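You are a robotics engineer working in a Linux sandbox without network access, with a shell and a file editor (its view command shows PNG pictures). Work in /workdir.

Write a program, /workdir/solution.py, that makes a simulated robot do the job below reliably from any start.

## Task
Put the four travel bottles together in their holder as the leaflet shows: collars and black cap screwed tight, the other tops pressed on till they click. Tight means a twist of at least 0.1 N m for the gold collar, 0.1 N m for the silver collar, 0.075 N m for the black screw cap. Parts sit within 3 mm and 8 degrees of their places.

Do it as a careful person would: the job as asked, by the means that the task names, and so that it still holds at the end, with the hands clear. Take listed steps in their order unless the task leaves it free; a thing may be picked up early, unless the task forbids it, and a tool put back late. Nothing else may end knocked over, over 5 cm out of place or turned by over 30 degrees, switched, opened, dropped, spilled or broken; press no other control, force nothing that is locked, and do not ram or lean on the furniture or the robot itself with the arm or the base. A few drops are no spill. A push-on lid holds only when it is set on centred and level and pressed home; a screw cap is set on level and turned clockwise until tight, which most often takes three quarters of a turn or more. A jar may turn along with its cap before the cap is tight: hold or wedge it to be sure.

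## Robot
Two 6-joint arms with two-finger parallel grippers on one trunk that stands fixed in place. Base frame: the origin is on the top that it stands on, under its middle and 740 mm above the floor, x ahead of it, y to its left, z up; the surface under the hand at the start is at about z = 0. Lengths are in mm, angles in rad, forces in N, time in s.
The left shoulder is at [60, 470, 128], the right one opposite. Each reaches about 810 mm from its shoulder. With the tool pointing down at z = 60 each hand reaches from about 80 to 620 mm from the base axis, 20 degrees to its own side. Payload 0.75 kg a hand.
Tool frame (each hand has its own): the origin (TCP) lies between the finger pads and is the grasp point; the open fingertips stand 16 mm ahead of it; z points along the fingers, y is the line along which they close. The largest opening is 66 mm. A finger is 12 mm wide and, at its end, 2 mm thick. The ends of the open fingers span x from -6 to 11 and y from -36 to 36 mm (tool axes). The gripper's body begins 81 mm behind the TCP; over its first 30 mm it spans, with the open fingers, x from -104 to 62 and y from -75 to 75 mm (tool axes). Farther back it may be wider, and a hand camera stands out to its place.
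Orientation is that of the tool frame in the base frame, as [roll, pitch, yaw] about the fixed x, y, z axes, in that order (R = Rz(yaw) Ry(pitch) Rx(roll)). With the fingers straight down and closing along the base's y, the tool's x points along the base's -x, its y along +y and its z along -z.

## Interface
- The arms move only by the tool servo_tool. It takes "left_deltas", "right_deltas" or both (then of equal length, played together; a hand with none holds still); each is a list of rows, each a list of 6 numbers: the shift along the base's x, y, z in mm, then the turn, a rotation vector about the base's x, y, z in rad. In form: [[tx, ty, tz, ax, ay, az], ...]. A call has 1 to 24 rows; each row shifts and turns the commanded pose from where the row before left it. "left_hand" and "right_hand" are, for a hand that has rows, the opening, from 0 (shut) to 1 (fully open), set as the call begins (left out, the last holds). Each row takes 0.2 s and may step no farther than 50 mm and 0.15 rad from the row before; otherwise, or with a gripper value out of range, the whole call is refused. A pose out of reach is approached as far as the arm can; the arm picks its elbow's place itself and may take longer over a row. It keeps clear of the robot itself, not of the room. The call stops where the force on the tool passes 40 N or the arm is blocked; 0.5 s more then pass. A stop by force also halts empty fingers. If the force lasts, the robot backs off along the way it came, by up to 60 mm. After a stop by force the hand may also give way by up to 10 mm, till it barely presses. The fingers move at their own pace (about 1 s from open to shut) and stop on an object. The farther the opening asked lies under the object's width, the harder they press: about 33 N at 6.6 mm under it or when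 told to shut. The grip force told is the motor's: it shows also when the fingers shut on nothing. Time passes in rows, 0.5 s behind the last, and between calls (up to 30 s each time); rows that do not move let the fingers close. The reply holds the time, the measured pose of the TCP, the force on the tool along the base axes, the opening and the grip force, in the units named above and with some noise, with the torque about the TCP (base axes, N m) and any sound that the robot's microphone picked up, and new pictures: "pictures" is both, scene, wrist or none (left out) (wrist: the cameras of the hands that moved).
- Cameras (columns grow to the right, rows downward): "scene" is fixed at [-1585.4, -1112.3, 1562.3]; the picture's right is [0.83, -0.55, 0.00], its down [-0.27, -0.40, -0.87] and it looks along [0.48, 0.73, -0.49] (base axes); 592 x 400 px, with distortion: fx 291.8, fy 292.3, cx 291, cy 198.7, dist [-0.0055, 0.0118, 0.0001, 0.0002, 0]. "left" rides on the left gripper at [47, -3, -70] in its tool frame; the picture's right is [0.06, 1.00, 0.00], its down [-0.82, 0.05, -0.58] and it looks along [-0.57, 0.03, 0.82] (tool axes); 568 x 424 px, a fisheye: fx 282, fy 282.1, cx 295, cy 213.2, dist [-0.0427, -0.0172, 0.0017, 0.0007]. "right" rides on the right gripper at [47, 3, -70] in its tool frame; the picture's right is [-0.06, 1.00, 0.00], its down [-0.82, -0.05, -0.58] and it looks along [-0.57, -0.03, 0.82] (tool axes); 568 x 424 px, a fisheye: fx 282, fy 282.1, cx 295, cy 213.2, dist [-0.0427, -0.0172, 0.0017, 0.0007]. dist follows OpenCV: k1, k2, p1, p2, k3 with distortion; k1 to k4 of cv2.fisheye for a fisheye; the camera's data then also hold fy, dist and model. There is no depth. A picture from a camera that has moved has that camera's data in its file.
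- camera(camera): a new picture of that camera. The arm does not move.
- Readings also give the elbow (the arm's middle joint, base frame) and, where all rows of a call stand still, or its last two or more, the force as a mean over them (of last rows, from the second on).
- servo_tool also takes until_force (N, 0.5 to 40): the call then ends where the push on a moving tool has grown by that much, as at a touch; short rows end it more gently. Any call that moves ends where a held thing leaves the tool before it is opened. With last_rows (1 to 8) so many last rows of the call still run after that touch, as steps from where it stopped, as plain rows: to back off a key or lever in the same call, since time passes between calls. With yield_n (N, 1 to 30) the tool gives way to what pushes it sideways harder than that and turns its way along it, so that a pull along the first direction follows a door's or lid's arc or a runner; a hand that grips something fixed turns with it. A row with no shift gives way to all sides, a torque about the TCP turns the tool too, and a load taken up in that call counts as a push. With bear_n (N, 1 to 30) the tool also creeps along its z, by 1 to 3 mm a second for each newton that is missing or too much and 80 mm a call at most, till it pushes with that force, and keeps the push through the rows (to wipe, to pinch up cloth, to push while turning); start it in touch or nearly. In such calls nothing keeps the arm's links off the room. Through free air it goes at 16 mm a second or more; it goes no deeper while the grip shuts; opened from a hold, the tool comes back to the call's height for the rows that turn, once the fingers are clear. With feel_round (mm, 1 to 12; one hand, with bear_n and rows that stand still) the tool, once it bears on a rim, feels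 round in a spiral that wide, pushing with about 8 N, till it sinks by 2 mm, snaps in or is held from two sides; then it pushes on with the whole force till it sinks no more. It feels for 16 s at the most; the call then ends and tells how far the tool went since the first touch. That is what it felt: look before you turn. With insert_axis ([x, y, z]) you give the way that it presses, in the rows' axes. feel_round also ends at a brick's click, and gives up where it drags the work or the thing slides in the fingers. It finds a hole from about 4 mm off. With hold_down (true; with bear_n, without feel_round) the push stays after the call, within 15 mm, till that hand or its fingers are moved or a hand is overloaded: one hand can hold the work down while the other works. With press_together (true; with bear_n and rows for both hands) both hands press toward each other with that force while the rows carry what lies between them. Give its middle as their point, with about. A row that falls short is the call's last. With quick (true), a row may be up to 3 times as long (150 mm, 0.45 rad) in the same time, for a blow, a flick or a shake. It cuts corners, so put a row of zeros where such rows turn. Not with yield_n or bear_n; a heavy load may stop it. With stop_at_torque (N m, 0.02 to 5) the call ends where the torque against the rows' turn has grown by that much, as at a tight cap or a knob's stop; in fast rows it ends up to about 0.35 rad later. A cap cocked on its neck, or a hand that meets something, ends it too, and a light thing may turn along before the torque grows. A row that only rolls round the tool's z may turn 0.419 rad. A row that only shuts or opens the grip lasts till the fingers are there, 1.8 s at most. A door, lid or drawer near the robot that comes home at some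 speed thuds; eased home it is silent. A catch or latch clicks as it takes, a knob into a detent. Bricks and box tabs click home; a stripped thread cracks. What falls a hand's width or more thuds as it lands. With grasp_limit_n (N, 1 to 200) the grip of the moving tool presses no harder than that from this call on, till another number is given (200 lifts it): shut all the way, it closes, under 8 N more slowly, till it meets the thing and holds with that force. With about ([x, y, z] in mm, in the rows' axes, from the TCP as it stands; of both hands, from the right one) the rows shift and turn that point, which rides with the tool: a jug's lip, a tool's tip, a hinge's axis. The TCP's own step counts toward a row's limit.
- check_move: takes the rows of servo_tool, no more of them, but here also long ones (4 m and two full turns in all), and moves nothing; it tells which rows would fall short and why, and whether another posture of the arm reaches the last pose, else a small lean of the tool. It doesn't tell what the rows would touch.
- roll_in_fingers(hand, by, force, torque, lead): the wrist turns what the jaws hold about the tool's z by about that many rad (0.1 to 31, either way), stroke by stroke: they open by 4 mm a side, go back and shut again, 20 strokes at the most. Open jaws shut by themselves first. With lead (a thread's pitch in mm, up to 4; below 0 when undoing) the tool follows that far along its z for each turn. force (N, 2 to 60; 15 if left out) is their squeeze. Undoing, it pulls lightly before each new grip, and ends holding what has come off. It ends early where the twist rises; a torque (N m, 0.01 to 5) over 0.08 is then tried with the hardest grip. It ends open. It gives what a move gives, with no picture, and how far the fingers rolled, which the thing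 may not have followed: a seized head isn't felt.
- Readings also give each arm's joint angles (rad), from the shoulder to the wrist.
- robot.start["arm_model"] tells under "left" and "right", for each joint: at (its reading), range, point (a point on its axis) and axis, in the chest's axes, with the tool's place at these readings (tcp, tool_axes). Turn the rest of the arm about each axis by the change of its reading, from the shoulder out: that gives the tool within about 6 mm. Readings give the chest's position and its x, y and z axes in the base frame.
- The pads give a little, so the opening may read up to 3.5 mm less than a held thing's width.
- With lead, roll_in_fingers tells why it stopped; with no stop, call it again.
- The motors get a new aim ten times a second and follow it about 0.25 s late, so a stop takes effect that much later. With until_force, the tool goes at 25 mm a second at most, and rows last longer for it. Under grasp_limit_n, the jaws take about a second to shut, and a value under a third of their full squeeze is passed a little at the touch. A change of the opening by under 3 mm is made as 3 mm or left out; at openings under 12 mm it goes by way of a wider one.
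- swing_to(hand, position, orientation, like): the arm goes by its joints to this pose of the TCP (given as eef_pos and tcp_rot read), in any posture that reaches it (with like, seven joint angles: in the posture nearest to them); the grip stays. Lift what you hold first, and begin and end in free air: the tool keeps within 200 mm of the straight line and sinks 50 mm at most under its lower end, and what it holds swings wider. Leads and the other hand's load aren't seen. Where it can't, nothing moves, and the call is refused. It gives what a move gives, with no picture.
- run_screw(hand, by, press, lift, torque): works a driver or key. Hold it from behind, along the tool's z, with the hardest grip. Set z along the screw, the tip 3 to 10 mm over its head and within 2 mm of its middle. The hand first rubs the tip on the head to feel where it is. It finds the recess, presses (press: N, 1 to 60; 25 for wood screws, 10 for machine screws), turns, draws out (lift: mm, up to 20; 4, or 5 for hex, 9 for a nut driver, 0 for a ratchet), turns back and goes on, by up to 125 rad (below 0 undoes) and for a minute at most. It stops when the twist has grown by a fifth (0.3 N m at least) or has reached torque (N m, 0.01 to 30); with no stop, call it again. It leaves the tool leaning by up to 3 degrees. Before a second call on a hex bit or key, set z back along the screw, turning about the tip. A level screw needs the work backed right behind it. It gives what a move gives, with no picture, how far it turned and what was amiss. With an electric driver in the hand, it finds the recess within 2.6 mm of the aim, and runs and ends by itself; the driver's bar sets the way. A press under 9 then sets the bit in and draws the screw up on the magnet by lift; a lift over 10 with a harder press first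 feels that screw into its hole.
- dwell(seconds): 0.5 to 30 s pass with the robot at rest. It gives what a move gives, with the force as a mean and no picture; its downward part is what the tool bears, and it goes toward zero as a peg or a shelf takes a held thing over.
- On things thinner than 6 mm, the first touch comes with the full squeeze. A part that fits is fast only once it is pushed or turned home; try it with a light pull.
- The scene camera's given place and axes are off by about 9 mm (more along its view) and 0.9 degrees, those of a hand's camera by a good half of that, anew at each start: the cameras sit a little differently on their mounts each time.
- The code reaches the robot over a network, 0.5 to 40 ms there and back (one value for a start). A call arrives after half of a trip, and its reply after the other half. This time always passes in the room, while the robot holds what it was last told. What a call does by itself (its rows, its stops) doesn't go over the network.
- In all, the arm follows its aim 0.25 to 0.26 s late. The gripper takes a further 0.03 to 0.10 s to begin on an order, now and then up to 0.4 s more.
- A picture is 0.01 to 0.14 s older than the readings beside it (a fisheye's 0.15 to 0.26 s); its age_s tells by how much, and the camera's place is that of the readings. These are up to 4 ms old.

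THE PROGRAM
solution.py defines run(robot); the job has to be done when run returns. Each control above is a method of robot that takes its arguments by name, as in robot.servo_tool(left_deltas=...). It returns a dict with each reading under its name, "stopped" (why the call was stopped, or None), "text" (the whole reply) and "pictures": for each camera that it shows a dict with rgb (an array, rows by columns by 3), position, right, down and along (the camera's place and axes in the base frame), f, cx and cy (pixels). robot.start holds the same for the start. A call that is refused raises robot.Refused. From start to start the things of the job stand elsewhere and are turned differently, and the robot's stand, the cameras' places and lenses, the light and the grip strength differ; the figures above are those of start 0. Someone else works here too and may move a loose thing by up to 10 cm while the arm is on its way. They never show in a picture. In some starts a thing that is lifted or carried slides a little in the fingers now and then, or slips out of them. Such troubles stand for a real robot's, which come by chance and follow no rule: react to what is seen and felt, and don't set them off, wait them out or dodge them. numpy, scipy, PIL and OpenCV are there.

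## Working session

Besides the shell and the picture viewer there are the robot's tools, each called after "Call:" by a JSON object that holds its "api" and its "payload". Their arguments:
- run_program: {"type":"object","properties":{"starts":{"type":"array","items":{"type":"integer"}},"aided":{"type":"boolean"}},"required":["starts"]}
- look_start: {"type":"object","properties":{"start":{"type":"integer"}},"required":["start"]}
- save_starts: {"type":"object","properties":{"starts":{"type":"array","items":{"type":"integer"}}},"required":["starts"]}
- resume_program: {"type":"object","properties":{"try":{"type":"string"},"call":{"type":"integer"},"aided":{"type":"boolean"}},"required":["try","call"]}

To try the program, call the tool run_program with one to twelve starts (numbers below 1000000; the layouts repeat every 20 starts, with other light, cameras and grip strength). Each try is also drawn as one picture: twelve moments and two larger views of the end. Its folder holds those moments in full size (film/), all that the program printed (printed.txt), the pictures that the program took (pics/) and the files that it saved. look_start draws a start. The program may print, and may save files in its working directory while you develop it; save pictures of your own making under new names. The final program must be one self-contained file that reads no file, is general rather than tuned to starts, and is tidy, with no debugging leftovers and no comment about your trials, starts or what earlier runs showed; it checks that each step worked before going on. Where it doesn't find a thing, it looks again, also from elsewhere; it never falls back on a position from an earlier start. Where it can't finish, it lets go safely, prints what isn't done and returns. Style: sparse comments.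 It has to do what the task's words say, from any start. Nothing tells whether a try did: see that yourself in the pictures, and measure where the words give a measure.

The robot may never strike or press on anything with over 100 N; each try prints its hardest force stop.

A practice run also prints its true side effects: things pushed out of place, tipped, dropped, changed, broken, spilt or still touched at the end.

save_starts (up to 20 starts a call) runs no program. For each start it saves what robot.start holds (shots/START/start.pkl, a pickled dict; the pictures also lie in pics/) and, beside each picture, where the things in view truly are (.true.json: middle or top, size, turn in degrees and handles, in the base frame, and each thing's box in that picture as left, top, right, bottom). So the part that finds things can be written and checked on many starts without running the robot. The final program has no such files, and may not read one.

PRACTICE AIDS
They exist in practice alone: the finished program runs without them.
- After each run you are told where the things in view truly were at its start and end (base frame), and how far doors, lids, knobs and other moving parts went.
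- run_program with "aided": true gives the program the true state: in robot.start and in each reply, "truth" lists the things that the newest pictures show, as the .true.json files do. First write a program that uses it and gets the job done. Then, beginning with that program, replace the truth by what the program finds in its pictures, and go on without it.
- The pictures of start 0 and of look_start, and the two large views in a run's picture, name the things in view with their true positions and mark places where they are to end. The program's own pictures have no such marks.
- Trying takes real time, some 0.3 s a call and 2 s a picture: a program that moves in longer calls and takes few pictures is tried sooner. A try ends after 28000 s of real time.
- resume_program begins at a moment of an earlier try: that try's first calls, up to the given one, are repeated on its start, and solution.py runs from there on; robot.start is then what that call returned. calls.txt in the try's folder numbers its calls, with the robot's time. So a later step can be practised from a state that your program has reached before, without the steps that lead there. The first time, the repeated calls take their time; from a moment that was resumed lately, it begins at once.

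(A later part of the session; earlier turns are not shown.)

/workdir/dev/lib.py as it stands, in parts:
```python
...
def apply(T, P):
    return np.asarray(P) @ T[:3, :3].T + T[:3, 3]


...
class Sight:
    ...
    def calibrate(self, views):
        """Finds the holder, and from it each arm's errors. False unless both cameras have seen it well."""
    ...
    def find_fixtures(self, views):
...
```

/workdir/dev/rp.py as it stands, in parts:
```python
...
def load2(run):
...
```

```bash
cd /workdir && cat src/c_view.py
```

```text
# ---------------------------------------------------------------- pictures

class Lens:
    def __init__(self, picture):
        self.f = np.array([picture['f'], picture['fy']], np.float32)
        self.c = np.array([picture['cx'], picture['cy']], np.float32)
        self.k = [float(k) for k in picture['dist']]
        self.size = np.array(picture['rgb'].shape[1::-1])

    def bend(self, angle):
        t2, k = np.minimum(angle, 1.2) ** 2, self.k
        return angle * (1 + t2 * (k[0] + t2 * (k[1] + t2 * (k[2] + t2 * k[3]))))

    def project(self, P):
        r = np.hypot(P[..., 0], P[..., 1]) + 1e-9
        return P[..., :2] * (self.bend(np.arctan2(r, P[..., 2])) / r)[..., None] * self.f + self.c

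    def rays(self, step):
        flat = (np.dstack(np.meshgrid(*[np.arange(0, n + step, step) for n in self.size])) - self.c) / self.f
        angles = np.linspace(0, 1.6, 300)
        angle = np.interp(norm(flat), self.bend(angles), angles)[..., None]
        return np.dstack([unit(flat) * np.sin(angle), np.cos(angle)])

    def shows(self, uv, margin=4):
        return ((uv > margin) & (uv < self.size - 1 - margin)).all(-1) & (norm(uv - self.c) < .96 * self.f[0] - margin)


def sample(image, uv, how=cv2.INTER_LINEAR):
    uv = uv.astype(np.float32)
    return cv2.remap(image, uv[..., 0], uv[..., 1], how)


def likeness(hsv, look):
    """0 to 1: how well colours suit a look (a row of LOOK_TABLE, or one row for each row of colours)."""
    hue, spread, s_low, s_high, v_low, v_high = np.asarray(look, np.float32).T[..., None]
    h, s, v = hsv[..., 0], hsv[..., 1], hsv[..., 2]
    off = abs((h - hue + 180) % 360 - 180)
    worst = np.minimum.reduce([(spread - off) / 6, (s - s_low) / .12, (s_high - s) / .12,
                               (v - v_low) / .12, (v_high - v) / .12])
    return np.clip(worst + .5, 0, 1)


def to_hsv(colours):
    return cv2.cvtColor(np.maximum(colours, 0).astype(np.float32), cv2.COLOR_RGB2HSV)


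class View:
    """A hand camera's picture with the readings of its moment."""

    def __init__(self, picture, h, joints, openings):
        self.rgb, self.lens, self.h, self.joints, self.openings = picture['rgb'], Lens(picture), h, joints, openings
        self.grey = np.full(3, 160, np.float32)

    def balance(self, camera, fallback):
        x, y = np.meshgrid(np.arange(90., 480, 8), np.arange(-500., 500, 8))
        P = apply(inv(camera), np.dstack([x, y, 0 * x]))
        uv = self.lens.project(P)
        colours, seen = sample(self.rgb, uv).astype(np.float32), self.lens.shows(uv, 30)
        level = colours.max(2)
        seen &= (level > 85) & (colours.min(2) > .8 * level)
        if seen.sum() < 40:
            self.grey = fallback
            return
        colours, weight = colours[seen], norm(P[seen]) ** -3
        order = np.argsort(colours.sum(1))
        middle = colours[order[np.searchsorted(np.cumsum(weight[order]), weight.sum() / 2)]].sum()
        self.grey = np.median(colours[abs(colours.sum(1) / middle - 1) < .08], 0)

    def image(self):
        return cv2.GaussianBlur(self.rgb.astype(np.float32), (0, 0), .6) / self.grey


def crossings(shape, T, points, margin):
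    """For sight lines to `points` (camera frame): the share of the way at which each enters the shape."""
    eye, rays = -T[:3, 3] @ T[:3, :3], points @ T[:3, :3]
    entry, directions = np.full(len(points), np.inf), unit(rays)
    for solid in shape.solids:
        to_centre = solid.centre - eye
        near = np.nonzero(to_centre @ to_centre - (directions @ to_centre) ** 2 < (solid.radius + 2 * margin) ** 2)[0]
        if len(near):
            rate = rays[near] @ solid.planes[:, :3].T + 1e-12
            t = (margin - solid.planes[:, :3] @ eye - solid.planes[:, 3]) / rate
            first, last = np.where(rate < 0, t, -np.inf).max(1), np.where(rate > 0, t, np.inf).min(1)
            entry[near] = np.minimum(entry[near], np.where((first < last) & (first > 0), first, np.inf))
    return entry


def outline(lens, shape, T, others):
    """The shape's visible edge points: pixel, normal in the picture, its rate with the pose, row in shape.edges."""
    E = shape.edges
    toward = unit(-T[:3, 3] @ T[:3, :3] - E[:, :3])
    f1, f2, kind = (E[:, 6:9] * toward).sum(1), (E[:, 9:12] * toward).sum(1), E[:, 13]
    inner = np.where(kind == RIM, f1 > .25, (kind == CREASE) & (f1 > .1) & (f2 > 0))
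    broad = np.maximum(f1, f2) > np.where(kind == FOOT, .35, 0)
    rows = np.nonzero(inner | (kind != RIM) & (f1 * f2 < 0) & broad)[0]
    P = apply(T, E[rows, :3])
    across = cross(E[rows, 3:6], toward[rows])
    pixels = E[rows, 12] * norm(across) * lens.f[0] / norm(P) * lens.shows(lens.project(P))
    tally = np.cumsum(pixels) // max(1.5, pixels.sum() / 260)
    keep = np.diff(tally, prepend=0) > 0
    rows, P, across = rows[keep], P[keep], unit(across[keep])
    E, inner = E[rows], inner[rows]
    outward = E[:, 9:12] + E[:, 6:9] * np.where(E[:, 13] == RIM, 0, np.where(inner, -1, 1))[:, None]
    across = (across * np.sign((across * outward).sum(1))[:, None]) @ T[:3, :3].T
    keep = crossings(shape, T, P + .3 * across * ~inner[:, None], 0) > np.where(inner, 1 - 4 / norm(P), 9)
    for other, place in others:
        keep &= crossings(other, place, P, .8) > 1 - 1.5 / norm(P)
    P, across, rows = P[keep], across[keep], rows[keep]
    uv = lens.project(P)
    along = unit(lens.project(P + .1 * E[keep, 3:6] @ T[:3, :3].T) - uv)
    normal = along[:, ::-1] * [1, -1]
    scale = ((lens.project(P + .1 * across) - uv) * normal).sum(1) * 10
    rate = across * abs(scale)[:, None]
    return uv, normal * np.sign(scale)[:, None], np.c_[rate, cross(P - T[:3, 3], rate)], rows, inner[keep]


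def probe(image, uv, normal, looks, inner, reach):
    """The likeliest edges along each normal: offsets and weights, and how well the colour inside suits."""
    steps = np.arange(-reach - 2, reach + 2.1, .5)
    line = sample(image, uv[:, None] + steps[:, None] * normal[:, None], cv2.INTER_CUBIC)
    hsv = to_hsv(line)
    like = likeness(hsv, LOOK_TABLE[looks])
    slope = norm(line[:, 5:-3] - line[:, 3:-5])
    ratio = (hsv[:, :-8, 2] + .02) / (hsv[:, 8:, 2] + .02)
    names = np.array(LOOK_NAMES)[looks][:, None]
    differs = np.maximum(1 - like[:, 8:], np.select(
        [names == 'black', names == 'silver', names == 'white', inner[:, None] | (names == 'wood')],
        [ramp(ratio, .75, .55), .8 + 0 * ratio, ramp(ratio, .6, 1.15), ramp(ratio, 1.04, 1.14)], 0))
    weight = like[:, :-8] * differs * slope / (slope + .06) * ramp(slope, .015, .04)
    weight *= .4 + .6 * slope / (slope.max(1, keepdims=True) + 1e-6)
    weight[:, 1:-1] *= (slope[:, 1:-1] >= slope[:, :-2]) & (slope[:, 1:-1] > slope[:, 2:])
    i, j = np.arange(len(uv))[:, None], np.argsort(-weight[:, 1:-1], axis=1)[:, :4] + 1
    before, peak, after = slope[i, j - 1], slope[i, j], slope[i, j + 1]
    offset = steps[j + 4] + np.clip(.25 * (before - after) / np.minimum(before - 2 * peak + after, -1e-6), -.5, .5)
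    return offset, weight[i, j], like[:, len(steps) // 2 - 4]


class Fit:
    """A shape's pose in the camera frame, drawn onto the edges in the picture from a guess with covariance S.

    Besides the pose it allows for blur that widens the outline, and for a small shift and stretch of the picture.
    """

    def __init__(self, lens, image, shape, guess, S, others):
        self.quality, self.count, self.T = 0., 0, guess
        prior = np.diag(np.r_[np.zeros(6), .35, .25, .25, .002] ** 2)
        prior[:6, :6] = S
        z, blur = np.zeros(10), None
        for _ in range(6):
            self.T, at = nudged(guess, z), np.r_[z[:6], np.zeros(4)]
            uv, normal, J, rows, inner = outline(lens, shape, self.T, others)
            if len(uv) < 12:
                return
            if blur is None:
                blur = float(np.clip(np.sqrt(np.percentile((J @ S * J).sum(1), 90)), 1.6, 10))
            slop = np.hypot(.45, shape.edges[rows, 15] * norm(J[:, :3]))
            J = np.c_[J, ~inner, normal, ((uv - lens.c) * normal).sum(1)]
            looks = shape.edges[rows, 14].astype(int)
            offset, weight, inside = probe(image, uv, normal, looks, inner, math.ceil(2 * blur + 2))
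            for sigma in np.hypot(np.outer([1, .8, .6, .45], blur), slop):
                miss = (offset - (J @ (z - at))[:, None]) / sigma[:, None]
                w = weight / (1 + miss ** 2 / 6) ** 3.5
                total = w.sum(1)
                target = (w * offset).sum(1) / (total + 1e-9)
                trust = total / (total + .1) * min(1, 100 / len(uv)) / sigma ** 2
                A, b = (J.T * trust) @ J, J.T @ (trust * target)
                z = prior @ np.linalg.solve(np.eye(10) + A @ prior, b + A @ at)
            if blur <= .8 and abs(J[:, :6] @ (z - at)[:6]).max() < .7:
                break
            blur = max(.8, .45 * blur)
        gain = A[:6, 6:] @ np.linalg.inv(A[6:, 6:] + np.linalg.inv(prior[6:, 6:]))
        self.information, self.pull = A[:6, :6] - gain @ A[6:, :6], b[:6] - gain @ b[6:]
        miss = (offset - (J @ (z - at))[:, None]) / np.hypot(slop, .9)[:, None]
        self.found, self.count = (ramp(weight, .03, .2) * np.exp(-.5 * miss ** 2)).max(1), len(uv)
        self.quality, self.filled = self.found.mean(), inside.mean()
        self.surprise = float(z[:6] @ np.linalg.solve(S + 1e-8 * np.eye(6), z[:6]))
        self.uv, self.normal, self.offset, self.rows = uv, normal, target, rows
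```

```bash
cd /workdir && cat src/d_scene.py src/d_search.py src/d_sight.py
```

```text
# ---------------------------------------------------------------- where things and hands truly are

# For each arm: joint zeros, joint flex under load, base pose, camera mount, and what the model leaves out.
ZERO, FLEX, BASE, MOUNT, REST = slice(0, 6), slice(6, 10), slice(10, 16), slice(16, 22), slice(22, 28)
ARM_SIGMA = np.r_[np.array([1.5, 1.2, 1.2, 4, 1.5, 2.5, .4, .8, 1, 1]) * DEG, 3, 3, 2, [.4 * DEG] * 3,
                  5, 5, 5, [.9 * DEG] * 3, .7, .7, .7, [.2 * DEG] * 3]


def spread(shift, turn):
    """Covariance of a pose from its deviations in mm and degrees."""
    return np.diag(np.r_[np.broadcast_to(shift, 3), np.broadcast_to(turn, 3) * DEG] ** 2)


def both(R):
    return np.kron(np.eye(2), R)


class Body:
    """T is the pose on the table, or in the tool's frame while a hand holds it; None while it is lost."""

    def __init__(self, name, shape):
        self.name, self.shape, self.T, self.hand, self.at = name, shape, None, None, None


class Scene:
    """One Kalman filter over both arms' errors and all bodies' poses."""

    def __init__(self, link, bodies):
        self.link, self.bodies = link, bodies
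        self.at = {h: slice(28 * i, 28 * i + 28) for i, h in enumerate(HANDS)}
        for i, body in enumerate(bodies):
            body.at = slice(56 + 6 * i, 62 + 6 * i)
        self.x = np.zeros(56)
        self.P = np.diag(np.r_[ARM_SIGMA, ARM_SIGMA, np.zeros(6 * len(bodies))] ** 2)
        self.seen_from = {h: link.joints(h) for h in HANDS}
        self.mounts, self.grey = {}, {h: np.full(3, 160, np.float32) for h in HANDS}
        self.jaws = {h: Body('jaws', JAWS) for h in HANDS}
        for h in HANDS:
            picture, reply = link.reply['pictures'][h], link.reply
            u, _, vt = np.linalg.svd(np.array([picture['right'], picture['down'], picture['along']]).T)
            tool = pose(Rotation.from_euler('xyz', reply[h + '_tcp_rot']).as_matrix(), reply[h + '_eef_pos'])
            self.mounts[h] = inv(tool) @ pose(u @ vt, picture['position'])
            self.jaws[h].T, self.jaws[h].hand = np.eye(4), h

    def kept(self, h, q):
        return math.exp(-norm(q - self.seen_from[h]) / .4)

    def tool(self, h, q=None):
        """The true tool pose at these joint readings, and its rate with the state."""
        q = self.link.joints(h) if q is None else q
        x, load, kept = self.x[self.at[h]], gravity_load(h, q)[1:5], self.kept(h, q)
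        true = q + x[ZERO] + np.r_[0, x[FLEX] * load, 0]
        T, rates = shifted(fk(h, true), -shoulder(h)), jacobian(h, true)
        J = np.zeros((6, len(self.P)))
        J[:, self.at[h]] = np.c_[rates, rates[:, 1:5] * load, carry_over(T[:3, 3]), np.zeros((6, 6)), kept * np.eye(6)]
        return nudged(pose(rot(x[BASE][3:]), shoulder(h) + x[BASE][:3]) @ T, kept * x[REST]), J

    def joints_for(self, h, goal):
        """The readings at which the true tool stands at `goal`; None if out of reach."""
        x = self.x[self.at[h]]
        goal = shifted(inv(pose(rot(x[BASE][3:]), shoulder(h) + x[BASE][:3])) @ goal, shoulder(h))
        q = ik(h, goal)
        for _ in range(2):
            if q is None:
                return None
            true = ik(h, nudged(goal, -self.kept(h, q) * x[REST]))
            q = None if true is None else true - x[ZERO] - np.r_[0, x[FLEX] * gravity_load(h, q)[1:5], 0]
        return q if slack(q) > 0 else None

    def riding(self, h, q, T, at):
        tool, J = self.tool(h, q)
        J = carry_over(tool[:3, :3] @ T[:3, 3]) @ J
        if at:
            J[:, at] += both(tool[:3, :3])
        return tool @ T, J

    def mount(self, h):
        return nudged(self.mounts[h], self.x[self.at[h]][MOUNT])

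    def camera(self, view):
        first = self.at[view.h].start + MOUNT.start
        return self.riding(view.h, view.joints[view.h], self.mount(view.h), slice(first, first + 6))

    def placed(self, body, view=None):
        if body.hand:
            return self.riding(body.hand, view and view.joints[body.hand], body.T, body.at)
        J = np.zeros((6, len(self.P)))
        J[:, body.at] = np.eye(6)
        return body.T, J

    def relative(self, view, body):
        (C, JC), (T, JT) = self.camera(view), self.placed(body, view)
        return inv(C) @ T, both(C[:3, :3].T) @ (JT - carry_over(T[:3, 3] - C[:3, 3]) @ JC)

    def put(self, body, T, noise, J=None, hand=None):
        """Gives the body a new pose whose error is J times the state's error, plus noise."""
        J = np.zeros((6, len(self.P))) if J is None else J
        rows = J @ self.P
        own = rows @ J.T + noise
        self.P[body.at], self.P[:, body.at] = rows, rows.T
        self.P[body.at, body.at] = own
        body.T, body.hand = T, hand

    def put_on(self, body, parent, T, noise):
        J = carry_over(parent.T[:3, :3] @ T[:3, 3]) @ self.placed(parent)[1]
        self.put(body, parent.T @ T, noise, J)

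    def put_in_hand(self, body, h, noise):
        self.arrive(h, self.link.joints(h))
        (tool, JH), (T, JT) = self.tool(h), self.placed(body)
        J = both(tool[:3, :3].T) @ (JT - carry_over(T[:3, 3] - tool[:3, 3]) @ JH)
        self.put(body, inv(tool) @ T, noise, J, h)

    def loosen(self, body, noise):
        self.P[body.at, body.at] += noise

    def arrive(self, h, q):
        kept, first = self.kept(h, q), self.at[h].start + REST.start
        rest = slice(first, first + 6)
        self.x[rest] *= kept
        self.P[rest] *= kept
        self.P[:, rest] *= kept
        self.P[rest, rest] += np.diag((1 - kept ** 2) * ARM_SIGMA[REST] ** 2)
        self.seen_from[h] = q

    def view(self, h, picture):
        view = View(picture, h, {k: self.link.joints(k) for k in HANDS}, {k: self.link.opening(k) for k in HANDS})
        view.balance(self.camera(view)[0], self.grey[h])
        self.grey[h] = view.grey
        return view

    def hands_in(self, view):
        for h in HANDS:
            tool = self.tool(h, view.joints[h])[0]
            for side, shape in FINGERS.items():
                yield shape, tool @ pose(p=(0, side * view.openings[h] / 2, 0))
            if h != view.h:
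                yield WRIST_PARTS, tool

    def others(self, view, body=None):
        """Everything else that can be in the way of the view, in the camera's frame."""
        into = inv(self.camera(view)[0])
        shapes = [(b.shape, self.placed(b, view)[0]) for b in self.bodies if b is not body and b.T is not None]
        return [(shape, into @ T) for shape, T in shapes + list(self.hands_in(view))]

    def fit(self, view, image, body, noise=0., turn=None):
        self.arrive(view.h, view.joints[view.h])
        T, H = self.relative(view, body)
        into = both(T[:3, :3] @ body.T[:3, :3].T)
        S = H @ self.P @ H.T + into @ (noise + np.zeros((6, 6))) @ into.T
        return Fit(view.lens, image, body.shape, T, S, [] if body.shape is JAWS else self.others(view, body))

    def move_by(self, step):
        self.x = self.x + step[:56]
        for body in self.bodies:
            if body.T is not None and step[body.at].any():
                body.T = nudged(body.T, step[body.at])

    def absorb(self, view, body, fit):
        self.arrive(view.h, view.joints[view.h])
        total = np.zeros(len(self.P))
        for _ in range(4):
            T, H = self.relative(view, body)
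            PH = self.P @ H.T
            gain = PH @ np.linalg.inv(np.eye(6) + fit.information @ H @ PH)
            step = gain @ (fit.pull - fit.information @ (twist_to(fit.T, T) - H @ total)) - total
            total += step
            self.move_by(step)
            if norm((H @ step)[3:]) < .01:
                break
        self.P = self.P - gain @ fit.information @ PH.T
        self.P = (self.P + self.P.T) / 2

    def memo(self):
        return self.x.copy(), self.P.copy(), dict(self.seen_from), [(b.T, b.hand) for b in self.bodies]

    def restore(self, memo):
        self.x, self.P, self.seen_from = memo[0].copy(), memo[1].copy(), dict(memo[2])
        for body, (T, hand) in zip(self.bodies, memo[3]):
            body.T, body.hand = T, hand
# ---------------------------------------------------------------- finding things

CELL = 3.
GRID = np.dstack(np.meshgrid(np.arange(-45, 720, CELL), np.arange(-600, 600, CELL), indexing='ij')).astype(np.float32)


def main_look(shape):
    return LOOK_NAMES[int(np.median(shape.edges[:, 14]))]


class Search:
    """Lays the views over one another on a level plane, leaving out what known things cover."""

    def __init__(self, scene, views):
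        self.scene, self.views = scene, views
        self.cameras = [scene.camera(view)[0] for view in views]
        self.rays = {view.h: view.lens.rays(3) for view in views}
        self.free = []
        for view in views:
            self.free.append(np.ones(self.rays[view.h].shape[:2], np.uint8))
            for shape, T in scene.others(view):
                self.cover(len(self.free) - 1, shape, T)

    def cover(self, i, shape, T):
        rays = self.rays[self.views[i].h]
        self.free[i] &= np.isinf(crossings(shape, T, rays.reshape(-1, 3), 3.)).reshape(rays.shape[:2])

    def exclude(self, body):
        for i, camera in enumerate(self.cameras):
            self.cover(i, body.shape, inv(camera) @ body.T)

    def layers(self, z):
        for view, camera, free in zip(self.views, self.cameras, self.free):
            into = inv(camera).astype(np.float32)
            P = GRID @ into[:3, :2].T + (into[:3, 2] * np.float32(z) + into[:3, 3])
            uv = view.lens.project(P)
            weight = view.lens.shows(uv) * sample(free, uv / 3, cv2.INTER_NEAREST) * (norm(P) / 300) ** -3
            yield to_hsv(sample(view.rgb, uv) / view.grey), weight

    def evidence(self, z, look, rule=None):
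        """How much each cell looks like `look`, and how well it is seen."""
        total, seen = 0, 0
        for hsv, weight in self.layers(z):
            like = likeness(hsv, LOOKS[look])
            if rule:
                like = like * rule(hsv[..., 2], like * weight)
            total, seen = total + like * weight, seen + weight
        return total / (seen + .02), seen / (seen + .05)

    def fixture(self, body, scales=(1.,)):
        """The best match of the body's plan view: score, pose, scale."""
        z, look, rectangles = PLANS[body.name]
        like, seen = self.evidence(z, look, brightest if look == 'wood' else lambda v, _: ramp(v, 1.05, 1.2))
        field, best = ((2 * like - 1) * seen).astype(np.float32), (-np.inf,)
        x, y = np.meshgrid(np.arange(-70, 71, CELL), np.arange(-240, 241, CELL), indexing='ij')
        for yaw in np.arange(-10, 11, 2) * DEG:
            for scale in scales:
                u, v = (x * math.cos(yaw) + y * math.sin(yaw)) / scale, (y * math.cos(yaw) - x * math.sin(yaw)) / scale
                plan = np.zeros(x.shape, np.float32)
                for cx, cy, hx, hy, weight in rectangles:
                    plan[(abs(u - cx) < hx) & (abs(v - cy) < hy)] = weight
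                score = cv2.filter2D(field, -1, plan / abs(plan).sum(), borderType=cv2.BORDER_CONSTANT)
                if score.max() > best[0]:
                    spot = GRID[np.unravel_index(score.argmax(), score.shape)]
                    best = score.max(), pose(rz(yaw), [*spot, 0]), scale
        return best

    def spots(self, part, z, size):
        """Places that look like the part, the likeliest first."""
        look = main_look(part.shape)
        rules = {'white': lambda v, _: ramp(against_ground(v), 1.03, 1.12),
                 'silver': lambda v, _: ramp(abs(against_ground(v) - 1), .1, .25)}
        like = self.evidence(z, look, rules.get(look))[0].astype(np.float32)
        near, far = (cv2.GaussianBlur(like, (0, 0), k * size / CELL) for k in (.3, 1.))
        score = near - far
        peaks = np.argwhere((score == cv2.dilate(score, np.ones((7, 7)))) & (score > .06))
        return sorted(((score[i, j], GRID[i, j]) for i, j in peaks), key=lambda p: -p[0])


def brightest(v, weight):
    strong = weight > .1 * weight.max()
    return ramp(v / np.percentile(v[strong], 80), .65, .8) if strong.any() else 0


def against_ground(v):
    return v * 128 / np.maximum(cv2.medianBlur(np.clip(v * 128, 0, 255).astype(np.uint8), 19), 1)
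UPRIGHT, LYING, INVERTED = 0, 90, 180


class Part(Body):
    """Its origin is the middle of its lower end, and its z points to its upper end."""

    def __init__(self, name, shape, stance):
        super().__init__(name, shape)
        self.usual, self.square = stance, name in POCKETS
        self.height, self.width = shape.high[2], 2 * shape.high[0]
        self.on = None

    @property
    def stance(self):
        return UPRIGHT if self.T[2, 2] > .75 else INVERTED if self.T[2, 2] < -.75 else LYING

    @property
    def middle(self):
        return apply(self.T, self.shape.centre)

    def resting(self, stance, spot, yaw):
        R = rz(yaw) @ ry(stance * DEG)
        return pose(R, np.r_[spot - (R @ self.shape.centre)[:2], -(self.shape.corners @ R[2]).min()])

    def doubt(self, T, shift, turn):
        """Covariance of the pose, from deviations about the part's middle."""
        A = carry_over(-T[:3, :3] @ self.shape.centre)
        return A @ spread(shift, turn) @ A.T

    def guesses(self, stance, spot):
        yaws = range(0, 360, 30) if stance == LYING else range(0, 90, 18) if self.square else [0]
        for yaw in yaws:
            T = self.resting(stance, spot, yaw * DEG)
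            yield T, self.doubt(T, (4, 4, .2), (.2, .2, 12 * (len(yaws) > 1)))


class Sight:
    """Finds things in the pictures and keeps the scene up to date."""

    def __init__(self, link):
        self.holder, self.rack, self.leaflet = Body('holder', HOLDER), Body('rack', RACK), Body('leaflet', LEAFLET)
        lying = 'blue cap', 'red bulb', 'black screw cap', 'roller ball'
        self.parts = {name: Part(name, shape, LYING if name in lying else UPRIGHT) for name, shape in SHAPES.items()}
        self.scene = Scene(link, [self.holder, self.rack, self.leaflet, *self.parts.values()])

    def track(self, view, body, image=None, noise=0., least=.55):
        """Takes the body's place in this picture into the scene, if it is found where expected."""
        fit = self.scene.fit(view, view.image() if image is None else image, body, noise)
        fit.taken = fit.count >= 12 and fit.quality > least and fit.surprise < 40
        if fit.taken:
            self.scene.absorb(view, body, fit)
        return fit

    def calibrate(self, views):
        """Finds the holder, and from it each arm's errors. False unless both cameras have seen it well."""
        scene, holder, found = self.scene, self.holder, []
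        for view in views:
            search = Search(scene, [view])
            score, T, scale = search.fixture(holder, (.92, 1, 1.08))
            if score > .4:
                camera = search.cameras[0]
                T = shifted(T, (camera[:3, 3] - T[:3, 3] - 26 * UP) * (1 - 1 / scale))
                fit = Fit(view.lens, view.image(), HOLDER, inv(camera) @ T, spread(5, 3), scene.others(view))
                if fit.quality > .65 and fit.count > 120:
                    found.append((view, fit, (camera @ fit.T)[:2, 3]))
        spot = np.median([f[2] for f in found] or [(0, 0)], 0)
        found = [f for f in found if norm(f[2] - spot) < 90]
        if any(sum(f[0].h == h for f in found) < 2 for h in HANDS):
            return False
        scene.put(holder, pose(p=[*spot, 0]), spread((50, 50, 0), (0, 0, 5)))
        for h in HANDS:
            for view in [v for v in views if v.h == h][:3]:
                self.track(view, scene.jaws[h])
        prior = scene.P.copy()
        for view, fit, _ in found:
            soft = np.linalg.inv(np.eye(6) + fit.information @ spread(1, 1.5))
            fit.information, fit.pull = soft @ fit.information, soft @ fit.pull
            scene.absorb(view, holder, fit)
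        for _ in range(2):
            fits = [(view, scene.fit(view, view.image(), holder, spread(1, .3))) for view in views]
            scene.P = prior.copy()
            for view, fit in fits:
                if fit.quality > .6 and fit.count > 60:
                    scene.absorb(view, holder, fit)
        return True

    def find_fixtures(self, views):
        scene = self.scene
        search = Search(scene, views)
        score, T, _ = search.fixture(self.rack)
        if score < .3:
            return False
        scene.put(self.rack, T, spread((4, 4, 0), (0, 0, 2)))
        if sum(self.track(view, self.rack).taken for view in self.nearest(views, T[:3, 3], 8)) < 2:
            self.rack.T = None
            return False
        search.exclude(self.rack)
        score, T, _ = search.fixture(self.leaflet)
        if score > .3:
            scene.put(self.leaflet, T, spread(0, 0))
        return True

    def nearest(self, views, point, n):
        ranked = []
        for view in views:
            P = apply(inv(self.scene.camera(view)[0]), point)
            hidden = any(crossings(shape, T, P[None], 2.)[0] < .6 for shape, T in self.scene.others(view))
            if view.lens.shows(view.lens.project(P), 15) and not hidden:
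                ranked.append((norm(P) / unit(P)[2] ** .5, view))
        return [view for _, view in sorted(ranked, key=lambda r: r[0])[:n]]

    def try_spot(self, part, views, stances, spot):
        """How well the part fits there in the best of its poses; the scene is left with that pose."""
        scene, views = self.scene, self.nearest(views, np.r_[spot, 10], 4)
        if not views:
            return 0.
        images, memo, ranked = [view.image() for view in views], scene.memo(), []
        for stance in stances:
            for T, noise in part.guesses(stance, spot):
                scene.put(part, T, noise)
                fit = scene.fit(views[0], images[0], part)
                ranked.append((fit.count and fit.quality + .3 * fit.filled - .002 * fit.surprise, T, noise))
        best = 0., scene.memo()
        for _, T, noise in sorted(ranked, key=lambda r: -r[0])[:3]:
            scene.restore(memo)
            scene.put(part, T, noise)
            fits = [self.track(view, part, image, least=.4) for view, image in zip(views, images)]
            score = sum(f.count ** .5 * f.quality * ramp(f.filled, .2, .6) * math.exp(-f.surprise / 100)
                        for f in fits if f.count) / (1 + sum(f.count ** .5 for f in fits))
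            if score > best[0]:
                best = score, scene.memo()
        scene.restore(best[1])
        return best[0]

    def find(self, part, search, stances):
        scene, best = self.scene, (.45, None)
        memo = scene.memo()
        for stance in stances:
            z = (part.width if stance == LYING else part.height) / 2
            spots = search.spots(part, z, part.width)
            for strength, spot in spots[:4]:
                if strength < .35 * spots[0][0]:
                    break
                score = self.try_spot(part, search.views, [stance], spot)
                if score > best[0]:
                    best = score, scene.memo()
                scene.restore(memo)
        part.score = best[0]
        if best[1]:
            scene.restore(best[1])
            search.exclude(part)
        return part.T is not None
```

```bash
cd /workdir && cat src/e_arm.py build.py dev/harness.py dev/m_survey.py dev/rp.py dev/sheet.py /tmp/a.py
```

```text
# ---------------------------------------------------------------- driving soft joints with friction

STIFFNESS = np.array([43., 265., 227., 10.4, 37., 10.4])
TICK = .00153


class Link:
    """The robot and its latest readings."""

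    def __init__(self, robot):
        self.robot, self.reply = robot, robot.start

    def call(self, control, **arguments):
        self.reply = getattr(self.robot, control)(**arguments)
        return self.reply

    def joints(self, h):
        return np.delete(np.array(self.reply[h + '_joint angles'], float), 2)

    def opening(self, h):
        return self.reply[h + '_opening']


class Arm:
    """Joint-space control. The aim leads each joint by its sag and by its frictional play."""

    def __init__(self, link, h):
        self.link, self.h = link, h
        self.play = np.array([4., 15., 11., 4., 4., 6.]) / 1000
        self.sag = np.zeros(6)
        self.aim = self.q

    @property
    def q(self):
        return self.link.joints(self.h)

    @property
    def lead(self):
        return self.aim - self.q - self.sag

    def send(self, aims, still=1, **options):
        """Plays the aims as rows; false if the robot broke off."""
        rows, last = [], fk(self.h, self.aim)
        for aim in aims:
            T = fk(self.h, aim)
            step = twist_to(last, T)
            n = int(max(norm(step[:3]) / 49, norm(step[3:]) / .148)) + 1
            rows += [(step / n).tolist()] * n
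            last, self.aim = T, aim
        rows += [[0.] * 6] * still
        pictures = options.pop('pictures', 'none')
        for k in range(0, len(rows), 24):
            reply = self.link.call('servo_tool', **{self.h + '_deltas': rows[k:k + 24]}, **options,
                                   pictures=pictures if k + 24 >= len(rows) else 'none')
            if reply['stopped'] or 'as far as the arm can' in reply['text']:
                self.aim = self.q + self.sag
                return False
        return True

    def follow(self, path, free=True, **options):
        """Takes the joints through `path`. In free air the sag and the play are learnt on the way."""
        start, before = self.q, self.lead
        lead, turned, aims = np.clip(before, -self.play, self.play), start, []
        for q in path:
            going = abs(q - turned) > .6 * TICK
            lead = np.where(going, np.sign(q - turned) * self.play, lead)
            turned = np.where(going, q, turned)
            aims.append(q + self.sag + lead)
        if not self.send(aims, **options):
            return False
        if free:
            moved = self.q - start
            slid = (abs(moved) > 1.5 * TICK) & (moved * lead > 0) | (abs(moved) > .1)
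            excess = self.lead - np.where(slid, lead, np.clip(self.lead, -self.play, self.play))
            if abs(moved).max() < .15:
                wider = .2 * excess * np.sign(lead) * (lead * before < 0)
                self.play = np.clip(self.play + wider, .001, .04)
                excess -= wider * np.sign(lead)
                excess *= .6
            self.sag = self.sag + excess
        return True

    def swing(self, goal, speed=40., **options):
        start = self.q
        poses = [fk(self.h, start + (goal - start) * t) for t in np.linspace(0, 1, 6)]
        steps = np.array([twist_to(a, b) for a, b in zip(poses, poses[1:])])
        n = int(1.3 * 5 * max(norm(steps[:, :3]).max() / speed, norm(steps[:, 3:]).max() / .14)) + 1
        return self.follow([start + (goal - start) * t for t in eased(n)], **options)


def eased(n):
    t = np.arange(1, n + 1) / n
    return t - .3 * np.sin(2 * math.pi * t) / (2 * math.pi)
import sys, glob
src = '\n\n'.join(open(f).read() for f in sorted(glob.glob('/workdir/src/*.py')))
open('/workdir/dev/lib.py', 'w').write(src)
if len(sys.argv) > 1:
    src += '\n\n' + open('/workdir/dev/harness.py').read() + '\n\n' + open(sys.argv[1]).read()
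open('/workdir/solution.py', 'w').write(src)
import pickle as _pk, sys as _sys, time as _time, traceback as _tb
np.set_printoptions(precision=2, suppress=True, linewidth=220)
class Rec:
    def __init__(s, robot):
        s._r = robot; s.start = robot.start; s.Refused = robot.Refused; s.f = open('calls.pkl', 'wb'); s.n = 0; s.truth = None; s.last = robot.start
        _pk.dump(('start', {}, robot.start), s.f)
    def __getattr__(s, name):
        def call(**k):
            r = getattr(s._r, name)(**k); s.n += 1
            _pk.dump((name, k, r), s.f); s.f.flush()
            if r.get('truth'): s.truth = {t['name']: t for t in r['truth']}
            if 'time_s' in r: s.last = r
            if r.get('stopped'): print('   STOP', s.n, name, r['stopped'])
            return r
        return call
def harness(main):
    def run(robot):
        out = _sys.stdout; _sys.stdout = open('out.txt', 'w', buffering=1); t = _time.process_time()
        try: main(Rec(robot))
        except Exception: _tb.print_exc(file=_sys.stdout); print(_tb.format_exc()[-600:], file=out)
        print('cpu', _time.process_time() - t); _sys.stdout = out
    return run
SURVEY = [(250,-110,230,25,0),(300,-20,210,55,15),(170,-60,200,0,20),(400,-130,220,10,0),(470,-300,220,0,10),(400,-430,220,-15,0),(260,-380,220,0,-5),(140,-240,220,20,-12)]
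PARK=(230,-520,260,-10,0)
def station(h,s):
    x,y,z,hd,t=s; return ik(h,pose(tool_axes(SIDE[h]*hd*DEG,t*DEG),[x,SIDE[h]*y,z]))
def main(robot):
    link=Link(robot); arms={h:Arm(link,h) for h in HANDS}
    arms['left'].swing(station('left',PARK))
    for h in ('right','left'):
        a=arms[h]
        for s in SURVEY:
            g=station(h,s); a.swing(g,still=2,pictures='wrist'); print(h,s,(a.q-g)*1e3,'sag',a.sag*1e3)
        a.swing(station(h,PARK))
run=harness(main)
import sys, json, time, pickle; sys.path.insert(0,'/workdir/dev')
from lib import *
import lib
from sheet import calls, pics, zoom
np.set_printoptions(precision=2,suppress=True,linewidth=220)
class Fake:
    def __init__(s,start): s.start=start
def load(run, make=None):
    import os
    if os.path.exists(f'/workdir/runs/{run}/log.pkl'):
        d=pickle.load(open(f'/workdir/runs/{run}/log.pkl','rb')); R=[d['start']]+[e['r'] for e in d['log']]; off=-1
    else: R=[c[2] for c in calls(run)]; off=0
    link=Link(Fake(R[0]))
    B=make() if make else [Body('holder',HOLDER),Body('rack',RACK),Body('leaflet',LEAFLET)]+[Body(n,s) for n,s in SHAPES.items()]
    sc=Scene(link,B); V=[]; truth={}
    for i,r in enumerate(R):
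        if 'time_s' in r: link.reply=r
        for t in r.get('truth') or []: truth.setdefault(t['name'],t)
        for h,p in r.get('pictures',{}).items():
            if h!='scene': v=sc.view(h,p); v.idx=i+off; v.truth={t['name']:t for t in r.get('truth') or []}; V.append(v)
    return sc,V,{b.name:b for b in B},truth
def draw(sc,view,bodies,z=3,box=None,gamma=1,fits=(),pad=14):
    pts=[]
    for b in bodies:
        if b.T is None: continue
        T=sc.relative(view,b)[0]; pts.append(outline(view.lens,b.shape,T,[] if b.shape is JAWS else sc.others(view,b))[0])
    pts=np.vstack(pts+[np.zeros((0,2))]); pts=np.array([567,423])-pts
    if box is None: box=(0,0,568,424)
    elif np.isscalar(box):
        c=(pts.min(0)+pts.max(0))/2 if len(pts) else np.array([284,212]); size=int(min(424,max(30,np.ptp(pts,axis=0).max()+2*pad))) if len(pts) else 424
        x=int(np.clip(c[0]-size/2,0,568-size)); y=int(np.clip(c[1]-size/2,0,424-size)); z=box/size; box=(x,y,x+size,y+size)
    im=zoom(dict(rgb=view.rgb),box,z,gamma,grid=0)
    for p in (pts-box[:2]+.5)*z-.5: cv2.circle(im,tuple((p*16).astype(int)),16,(0,255,0),-1,cv2.LINE_AA,4)
    cv2.putText(im,f'{view.idx}{view.h[0]}',(2,12),0,.45,(0,255,255),1)
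    return im
def tile(ims,path,cols):
    h,w=max(i.shape[0] for i in ims),max(i.shape[1] for i in ims)
    ims=[cv2.copyMakeBorder(i,0,h-i.shape[0],0,w-i.shape[1],0) for i in ims]
    while len(ims)%cols: ims.append(ims[0]*0)
    cv2.imwrite(path,np.vstack([np.hstack(ims[k:k+cols]) for k in range(0,len(ims),cols)]))
def anchor(sc,V,B,verbose=False,jaws=True):
    holder=B['holder']; found=[]
    for v in V:
        s=Search(sc,[v]); score,T,scale=s.fixture(holder,(.92,1,1.08))
        if score<.3: 
            if verbose: print(v.idx,'score %.2f'%score)
            continue
        C=s.cameras[0]; T=shifted(T,(C[:3,3]-T[:3,3]-26*UP)*(1-1/scale)); G=inv(C)@T
        f=Fit(v.lens,v.image(),HOLDER,G,spread(5,3),sc.others(v))
        if verbose: print(v.idx,'score %.2f'%score,T[:2,3],scale,'q %.2f n %d'%(f.quality,f.count))
        if f.quality>.6 and f.count>100: found.append((v,holder,f))
    sc.put(holder,pose(p=[*np.median([(sc.camera(v)[0]@f.T)[:2,3] for v,b,f in found],0),0]),spread((50,50,0),(0,0,5)))
    if jaws:
      for h in HANDS:
        for v in [v for v in V if v.h==h and v.openings[h]>65][:3]:
            T,H=sc.relative(v,sc.jaws[h]); f=sc.fit(v,v.image(),sc.jaws[h])
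            if verbose: print('jaws',h,'q %.2f'%f.quality,f.count,twist_to(T,f.T)*[1,1,1,57,57,57])
            if f.quality>.5: sc.absorb(v,sc.jaws[h],f)
    P=sc.P.copy()
    for v,b,f in found:
        soft=np.linalg.inv(np.eye(6)+f.information@spread(1,1.5)); f.information,f.pull=soft@f.information,soft@f.pull; sc.absorb(v,b,f)
    for k in range(2):
        found=[(v,holder,sc.fit(v,v.image(),holder,spread(1,.3))) for v in V]
        found=[x for x in found if x[2].quality>.6 and x[2].count>60]
        sc.P=P.copy()
        for v,b,f in found: sc.absorb(v,b,f)
    return found
from scipy.spatial import cKDTree
def shape_rates(make,p,free,eps=.01):
    base=make(p); E=base.edges; out=[]
    for k in free:
        q=np.array(p,float); q[k]+=eps; F=make(q).edges
        key=lambda X:np.c_[X[:,:3],3*abs(X[:,3:6])]
        j=cKDTree(key(F)).query(key(E))[1]; d=F[j,:3]-E[:,:3]; d-=F[j,3:6]*(d*F[j,3:6]).sum(1)[:,None]
        d[norm(d)>5*eps]=0; out.append(d/eps)
    return base,np.stack(out,-1)
def fit_rows(view,shape,f,others):
    uv,n,J,rows,inner=outline(view.lens,shape,f.T,others)
    assert len(rows)==len(f.rows)
    return J,rows,inner,n
def draw_fit(view,f,size=560,gamma=1,pad=10):
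    uv=np.array([567,423])-f.uv; c=(uv.min(0)+uv.max(0))/2; s=int(min(424,max(30,np.ptp(uv,axis=0).max()+2*pad)))
    x=int(np.clip(c[0]-s/2,0,568-s)); y=int(np.clip(c[1]-s/2,0,424-s)); z=size/s
    im=zoom(dict(rgb=view.rgb),(x,y,x+s,y+s),z,gamma,grid=0)
    for p,g in zip((uv-(x,y)+.5)*z-.5,f.found): cv2.circle(im,tuple((p*16).astype(int)),18,(0,255,0) if g>.4 else (0,0,255),-1,cv2.LINE_AA,4)
    cv2.putText(im,f'{view.idx}{view.h[0]} q{f.quality:.2f}',(2,12),0,.45,(0,255,255),1)
    return im
def load2(run):
    S=[]
    import os
    if os.path.exists(f'/workdir/runs/{run}/log.pkl'):
        d=pickle.load(open(f'/workdir/runs/{run}/log.pkl','rb')); R=[d['start']]+[e['r'] for e in d['log']]; off=-1
    else: R=[c[2] for c in calls(run)]; off=0
    link=Link(Fake(R[0])); sg=Sight(link); sc=sg.scene; V=[]; truth={}
    for i,r in enumerate(R):
        if 'time_s' in r: link.reply=r
        for t in r.get('truth') or []: truth.setdefault(t['name'],t)
        for h,p in r.get('pictures',{}).items():
            if h!='scene': v=sc.view(h,p); v.idx=i+off; v.truth={t['name']:t for t in r.get('truth') or []}; V.append(v)
    return sg,V,truth
import pickle, sys, numpy as np, cv2
def shots(run):
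    L = pickle.load(open(f'/workdir/runs/{run}/log.pkl','rb'))['log']
    out = []
    for i, e in enumerate(L):
        for c, p in e['r'].get('pictures', {}).items():
            out.append((i, e['tag'], c, p, e))
    return out
def sheet(items, path, cols=3, crop=None, zoom=1):
    ims = []
    for i, tag, c, p, e in items:
        im = np.ascontiguousarray(p['rgb'][::-1, ::-1, ::-1])
        if crop: im = im[crop[1]:crop[3], crop[0]:crop[2]]
        im = cv2.resize(im, None, fx=zoom, fy=zoom, interpolation=cv2.INTER_CUBIC)
        cv2.putText(im, f'{i} {tag} {c}', (4, 14), 0, .5, (0, 255, 255), 1)
        ims.append(im)
    while len(ims) % cols: ims.append(np.zeros_like(ims[0]))
    cv2.imwrite(path, np.vstack([np.hstack(ims[k:k+cols]) for k in range(0, len(ims), cols)]))
def zoom(p, box, z, gamma=1., grid=20, flip=True):
    """crop in the 180-degree rotated picture; grid labels are rotated-picture pixels"""
    im = np.ascontiguousarray(p['rgb'][::-1, ::-1, ::-1] if flip else p['rgb'][..., ::-1])
    x0, y0, x1, y1 = box
    im = cv2.resize((255*(im[y0:y1, x0:x1]/255.)**gamma).astype('u1'), None, fx=z, fy=z, interpolation=cv2.INTER_CUBIC)
    if grid:
        for x in range(-(-x0//grid)*grid, x1, grid):
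            for y in range(-(-y0//grid)*grid, y1, grid):
                cv2.circle(im, (int((x-x0+.5)*z), int((y-y0+.5)*z)), 1, (255, 0, 0), -1)
            cv2.putText(im, str(x), (int((x-x0)*z)-10, 10), 0, .35, (0, 0, 255), 1)
        for y in range(-(-y0//grid)*grid, y1, grid): cv2.putText(im, str(y), (0, int((y-y0)*z)+4), 0, .35, (0, 0, 255), 1)
    return im
def calls(run):
    out = []
    with open(f'/workdir/runs/{run}/calls.pkl', 'rb') as f:
        while True:
            try: out.append(pickle.load(f))
            except Exception: break
    return out
def pics(run):
    out = []; last = None
    for i, (name, k, r) in enumerate(calls(run)):
        if 'time_s' in r: last = r
        for c, p in r.get('pictures', {}).items():
            if c != 'scene': out.append((i, '', c, p, dict(r=r, last=last)))
    return out
import sys; sys.path.insert(0,'/workdir/dev')
from rp import *
for s in sys.argv[1:]:
    sg,V,tr=load2(f'007_start{s}'); t=time.time()
    print(s,sg.calibrate(V),sg.find_fixtures(V),'%.1fs'%(time.time()-t),end=' ')
    if sg.rack.T is not None: print('rack',apply(sg.rack.T,[0,67.5,0])[:2]-tr['spray pump']['centre'][:2],end=' ')
    if sg.leaflet.T is not None: print('leaf',apply(sg.leaflet.T,[96.5,0,0])[:2]-tr['bottle leaflet']['centre'][:2],np.degrees(rotvec(sg.leaflet.T[:3,:3])[2]).round(1),tr['bottle leaflet']['yaw']+90)
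    for n,y in HOLES.items():
        p=sg.parts[n]; sg.scene.put_on(p,sg.rack,pose(p=[0,y,tr[n]['foot_top_z'][0]]),spread(.5,1))
    se=Search(sg.scene,V)
    for n,p in sg.parts.items():
        if n in HOLES: continue
        t=time.time(); ok=sg.find(p,se,[p.usual])
        if not ok: print('   ',n,'NOT FOUND'); continue
        ax=p.T[:3,2] if p.usual else p.T[:3,0]; dy=(np.degrees(np.arctan2(ax[1],ax[0]))-tr[n]['yaw'])
        print('    %-16s %.2f'%(n,p.score),p.middle-tr[n]['centre'],'%.0f'%((dy+45)%90-45 if p.square else dy%360 if p.usual else 0),'%.1fs'%(time.time()-t))
    pickle.dump((sg,V,tr),open(f'/tmp/sg{s}.pkl','wb'))
```

View /workdir/start0/pics/000_right.png

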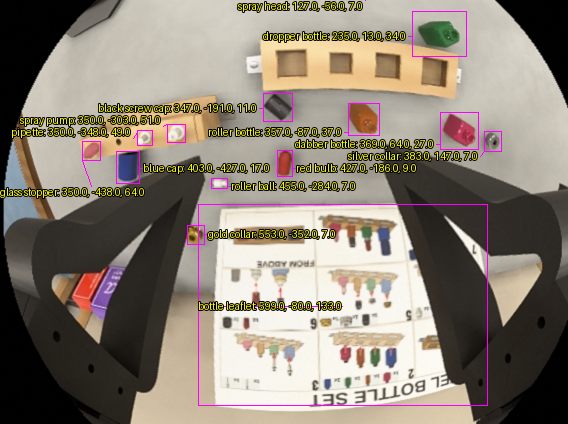

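```bash
cd /workdir && ls start0/pics shots/0 shots/0/pics runs/007_start0 runs/007_start0/* | head -80; cat shots/0/pics/*right.true.json | head -c 5000
```

```text
runs/007_start0/calls.pkl
runs/007_start0/calls.txt
runs/007_start0/film.png
runs/007_start0/out.txt
runs/007_start0/printed.txt
runs/007_start0/solution.py

runs/007_start0:
calls.pkl
calls.txt
film
film.png
out.txt
pics
printed.txt
solution.py

runs/007_start0/film:
00_0s.png
01_6s.png
02_12s.png
03_12s.png
04_17s.png
05_23s.png
06_31s.png
07_36s.png
08_41s.png
09_41s.png
10_48s.png
11_51s.png

runs/007_start0/pics:
000_left.json
000_left.png
000_right.json
000_right.png
000_scene.json
000_scene.png
002_right.json
002_right.png
004_right.json
004_right.png
005_right.json
005_right.png
007_right.json
007_right.png
008_right.json
008_right.png
010_right.json
010_right.png
011_right.json
011_right.png
012_right.json
012_right.png
015_left.json
015_left.png
017_left.json
017_left.png
018_left.json
018_left.png
020_left.json
020_left.png
021_left.json
021_left.png
023_left.json
023_left.png
024_left.json
024_left.png
025_left.json
025_left.png

shots/0:
pics
start.pkl

shots/0/pics:
000_left.json
000_left.png
000_left.true.json
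000_right.json
{"time_s": 0.0, "things": [{"name": "spray bottle", "centre": [425.0, -16.0, 37.0], "size": [36.0, 36.0, 74.0], "yaw": 166.0, "tilt": 0, "foot_top_z": [0.0, 74.0]}, {"name": "dropper bottle", "centre": [235.0, 13.0, 34.0], "size": [30.0, 30.0, 68.0], "yaw": 124.0, "tilt": 0, "foot_top_z": [0.0, 68.0], "box": [412, 11, 466, 56]}, {"name": "roller bottle", "centre": [357.0, -87.0, 37.0], "size": [24.0, 24.0, 74.0], "yaw": -92.0, "tilt": 0, "foot_top_z": [0.0, 74.0], "box": [348, 103, 379, 135]}, {"name": "dabber bottle", "centre": [369.0, 64.0, 27.0], "size": [32.0, 32.0, 54.0], "yaw": -19.0, "tilt": 0, "foot_top_z": [0.0, 54.0], "box": [440, 112, 478, 149]}, {"name": "spray pump", "centre": [350.0, -303.0, 51.0], "size": [18.0, 18.0, 86.0], "yaw": -90.0, "tilt": 0, "foot_top_z": [8.0, 94.0], "box": [167, 124, 185, 142]}, {"name": "pipette", "centre": [350.0, -348.0, 49.0], "size": [15.0, 15.0, 74.0], "yaw": -90.0, "tilt": 0, "foot_top_z": [12.0, 86.0], "box": [137, 130, 152, 145]}, {"name": "gold collar", "centre": [553.0, -352.0, 7.0], "size": [33.0, 33.0, 14.0], "yaw": 139.0, "tilt": 0, "foot_top_z": [0.0, 14.0], "box": [187, 225, 204, 244]}, {"name": "spray head", "centre": [127.0, -56.0, 7.0], "size": [14.0, 14.0, 14.0], "yaw": -122.0, "tilt": 0, "foot_top_z": [0.0, 14.0], "box": [369, -51, 389, -36]}, {"name": "blue cap", "centre": [403.0, -427.0, 17.0], "size": [34.0, 34.0, 46.0], "yaw": 68.0, "tilt": 90, "foot_top_z": [-5.0, 39.0], "box": [116, 151, 139, 183]}, {"name": "silver collar", "centre": [383.0, 147.0, 7.0], "size": [24.0, 24.0, 14.0], "yaw": -143.0, "tilt": 0, "foot_top_z": [0.0, 14.0], "box": [484, 131, 501, 151]}, {"name": "red bulb", "centre": [427.0, -186.0, 9.0], "size": [18.0, 18.0, 33.0], "yaw": -10.0, "tilt": 88, "foot_top_z": [-1.0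, 19.0], "box": [277, 150, 292, 176]}, {"name": "roller ball", "centre": [455.0, -284.0, 7.0], "size": [14.0, 14.0, 23.0], "yaw": -92.0, "tilt": 90, "foot_top_z": [0.0, 14.0], "box": [211, 178, 227, 188]}, {"name": "black screw cap", "centre": [347.0, -191.0, 11.0], "size": [22.0, 22.0, 30.0], "yaw": -135.0, "tilt": 90, "foot_top_z": [0.0, 22.0], "box": [263, 93, 292, 121]}, {"name": "glass stopper", "centre": [350.0, -438.0, 64.0], "size": [18.0, 18.0, 72.0], "yaw": -90.0, "tilt": 0, "foot_top_z": [28.0, 100.0], "box": [82, 141, 100, 160]}, {"name": "bottle leaflet", "centre": [599.0, -80.0, 133.0], "size": [420.0, 193.0, 265.0], "yaw": -90.0, "tilt": 0, "foot_top_z": [0.0, 265.0], "box": [198, 204, 487, 405]}]}
```

```bash
cd /workdir && cat > /tmp/b.py <<'EOF'
import sys; sys.path.insert(0,'/workdir/dev')
from rp import *
out={}
for s in sys.argv[1:]:
    sg,V,tr=load2(f'007_start{s}'); sc=sg.scene
    ok=sg.calibrate(V),sg.find_fixtures(V)
    pickle.dump((sg,V,tr),open(f'/tmp/cal{s}.pkl','wb'))
    print(s,ok,'holder',sg.holder.T[:2,3],'grey',sc.grey['left'],sc.grey['right'], 'rack',None if sg.rack.T is None else apply(sg.rack.T,[0,67.5,0])[:2]-tr['spray pump']['centre'][:2],flush=True)
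EOF
(python /tmp/b.py 0 1 2 3 4 > /tmp/b1.txt 2>&1 &) ; python /tmp/b.py 5 6 7 8 9 > /tmp/b2.txt 2>&1; sleep 3; cat /tmp/b1.txt /tmp/b2.txt; ls -la /tmp/cal*.pkl
```

```text
0 (True, True) holder [290.31 -76.45] grey [188. 183. 171.] [188.  183.  172.5] rack [-1.31  6.68]
1 (True, True) holder [290.77  67.24] grey [221. 220. 217.] [216. 213. 211.] rack [-3.   -0.65]
2 (True, False) holder [236.53  17.08] grey [201. 194. 183.] [181. 181. 174.] rack None
3 (True, True) holder [284.62  69.81] grey [181. 187. 184.] [147. 149. 146.] rack [-5.33  3.39]
4 (True, True) holder [289.64  75.56] grey [132. 137. 140.] [180. 179. 179.] rack [1.09 8.92]
5 (True, True) holder [294.6  -30.15] grey [187. 188. 175.] [178. 176. 164.] rack [3.89 2.16]
6 (True, False) holder [242.02 -83.59] grey [175. 178. 180.] [176. 171. 165.] rack None
7 (True, True) holder [293.5  -30.33] grey [213. 214. 209.] [203. 199. 194.] rack [1.8  1.21]
8 (True, True) holder [287.78 -30.73] grey [198. 188. 166.] [163. 159. 147.] rack [-5.07  1.84]
9 (True, True) holder [284.53  71.78] grey [145. 148. 146.] [138. 135. 128.] rack [-4.41  5.53]
-rw-r--r-- 1 agent agent 18347466 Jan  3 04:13 /tmp/cal0.pkl
-rw-r--r-- 1 agent agent 18348503 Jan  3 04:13 /tmp/cal1.pkl
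-rw-r--r-- 1 agent agent 18350332 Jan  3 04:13 /tmp/cal2.pkl
-rw-r--r-- 1 agent agent 18348828 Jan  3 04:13 /tmp/cal3.pkl
-rw-r--r-- 1 agent agent 18348779 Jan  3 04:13 /tmp/cal4.pkl
-rw-r--r-- 1 agent agent 18347743 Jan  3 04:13 /tmp/cal5.pkl
-rw-r--r-- 1 agent agent 18349724 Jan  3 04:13 /tmp/cal6.pkl
-rw-r--r-- 1 agent agent 18349966 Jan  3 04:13 /tmp/cal7.pkl
-rw-r--r-- 1 agent agent 18350990 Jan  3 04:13 /tmp/cal8.pkl
-rw-r--r-- 1 agent agent 18351617 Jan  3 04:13 /tmp/cal9.pkl
```

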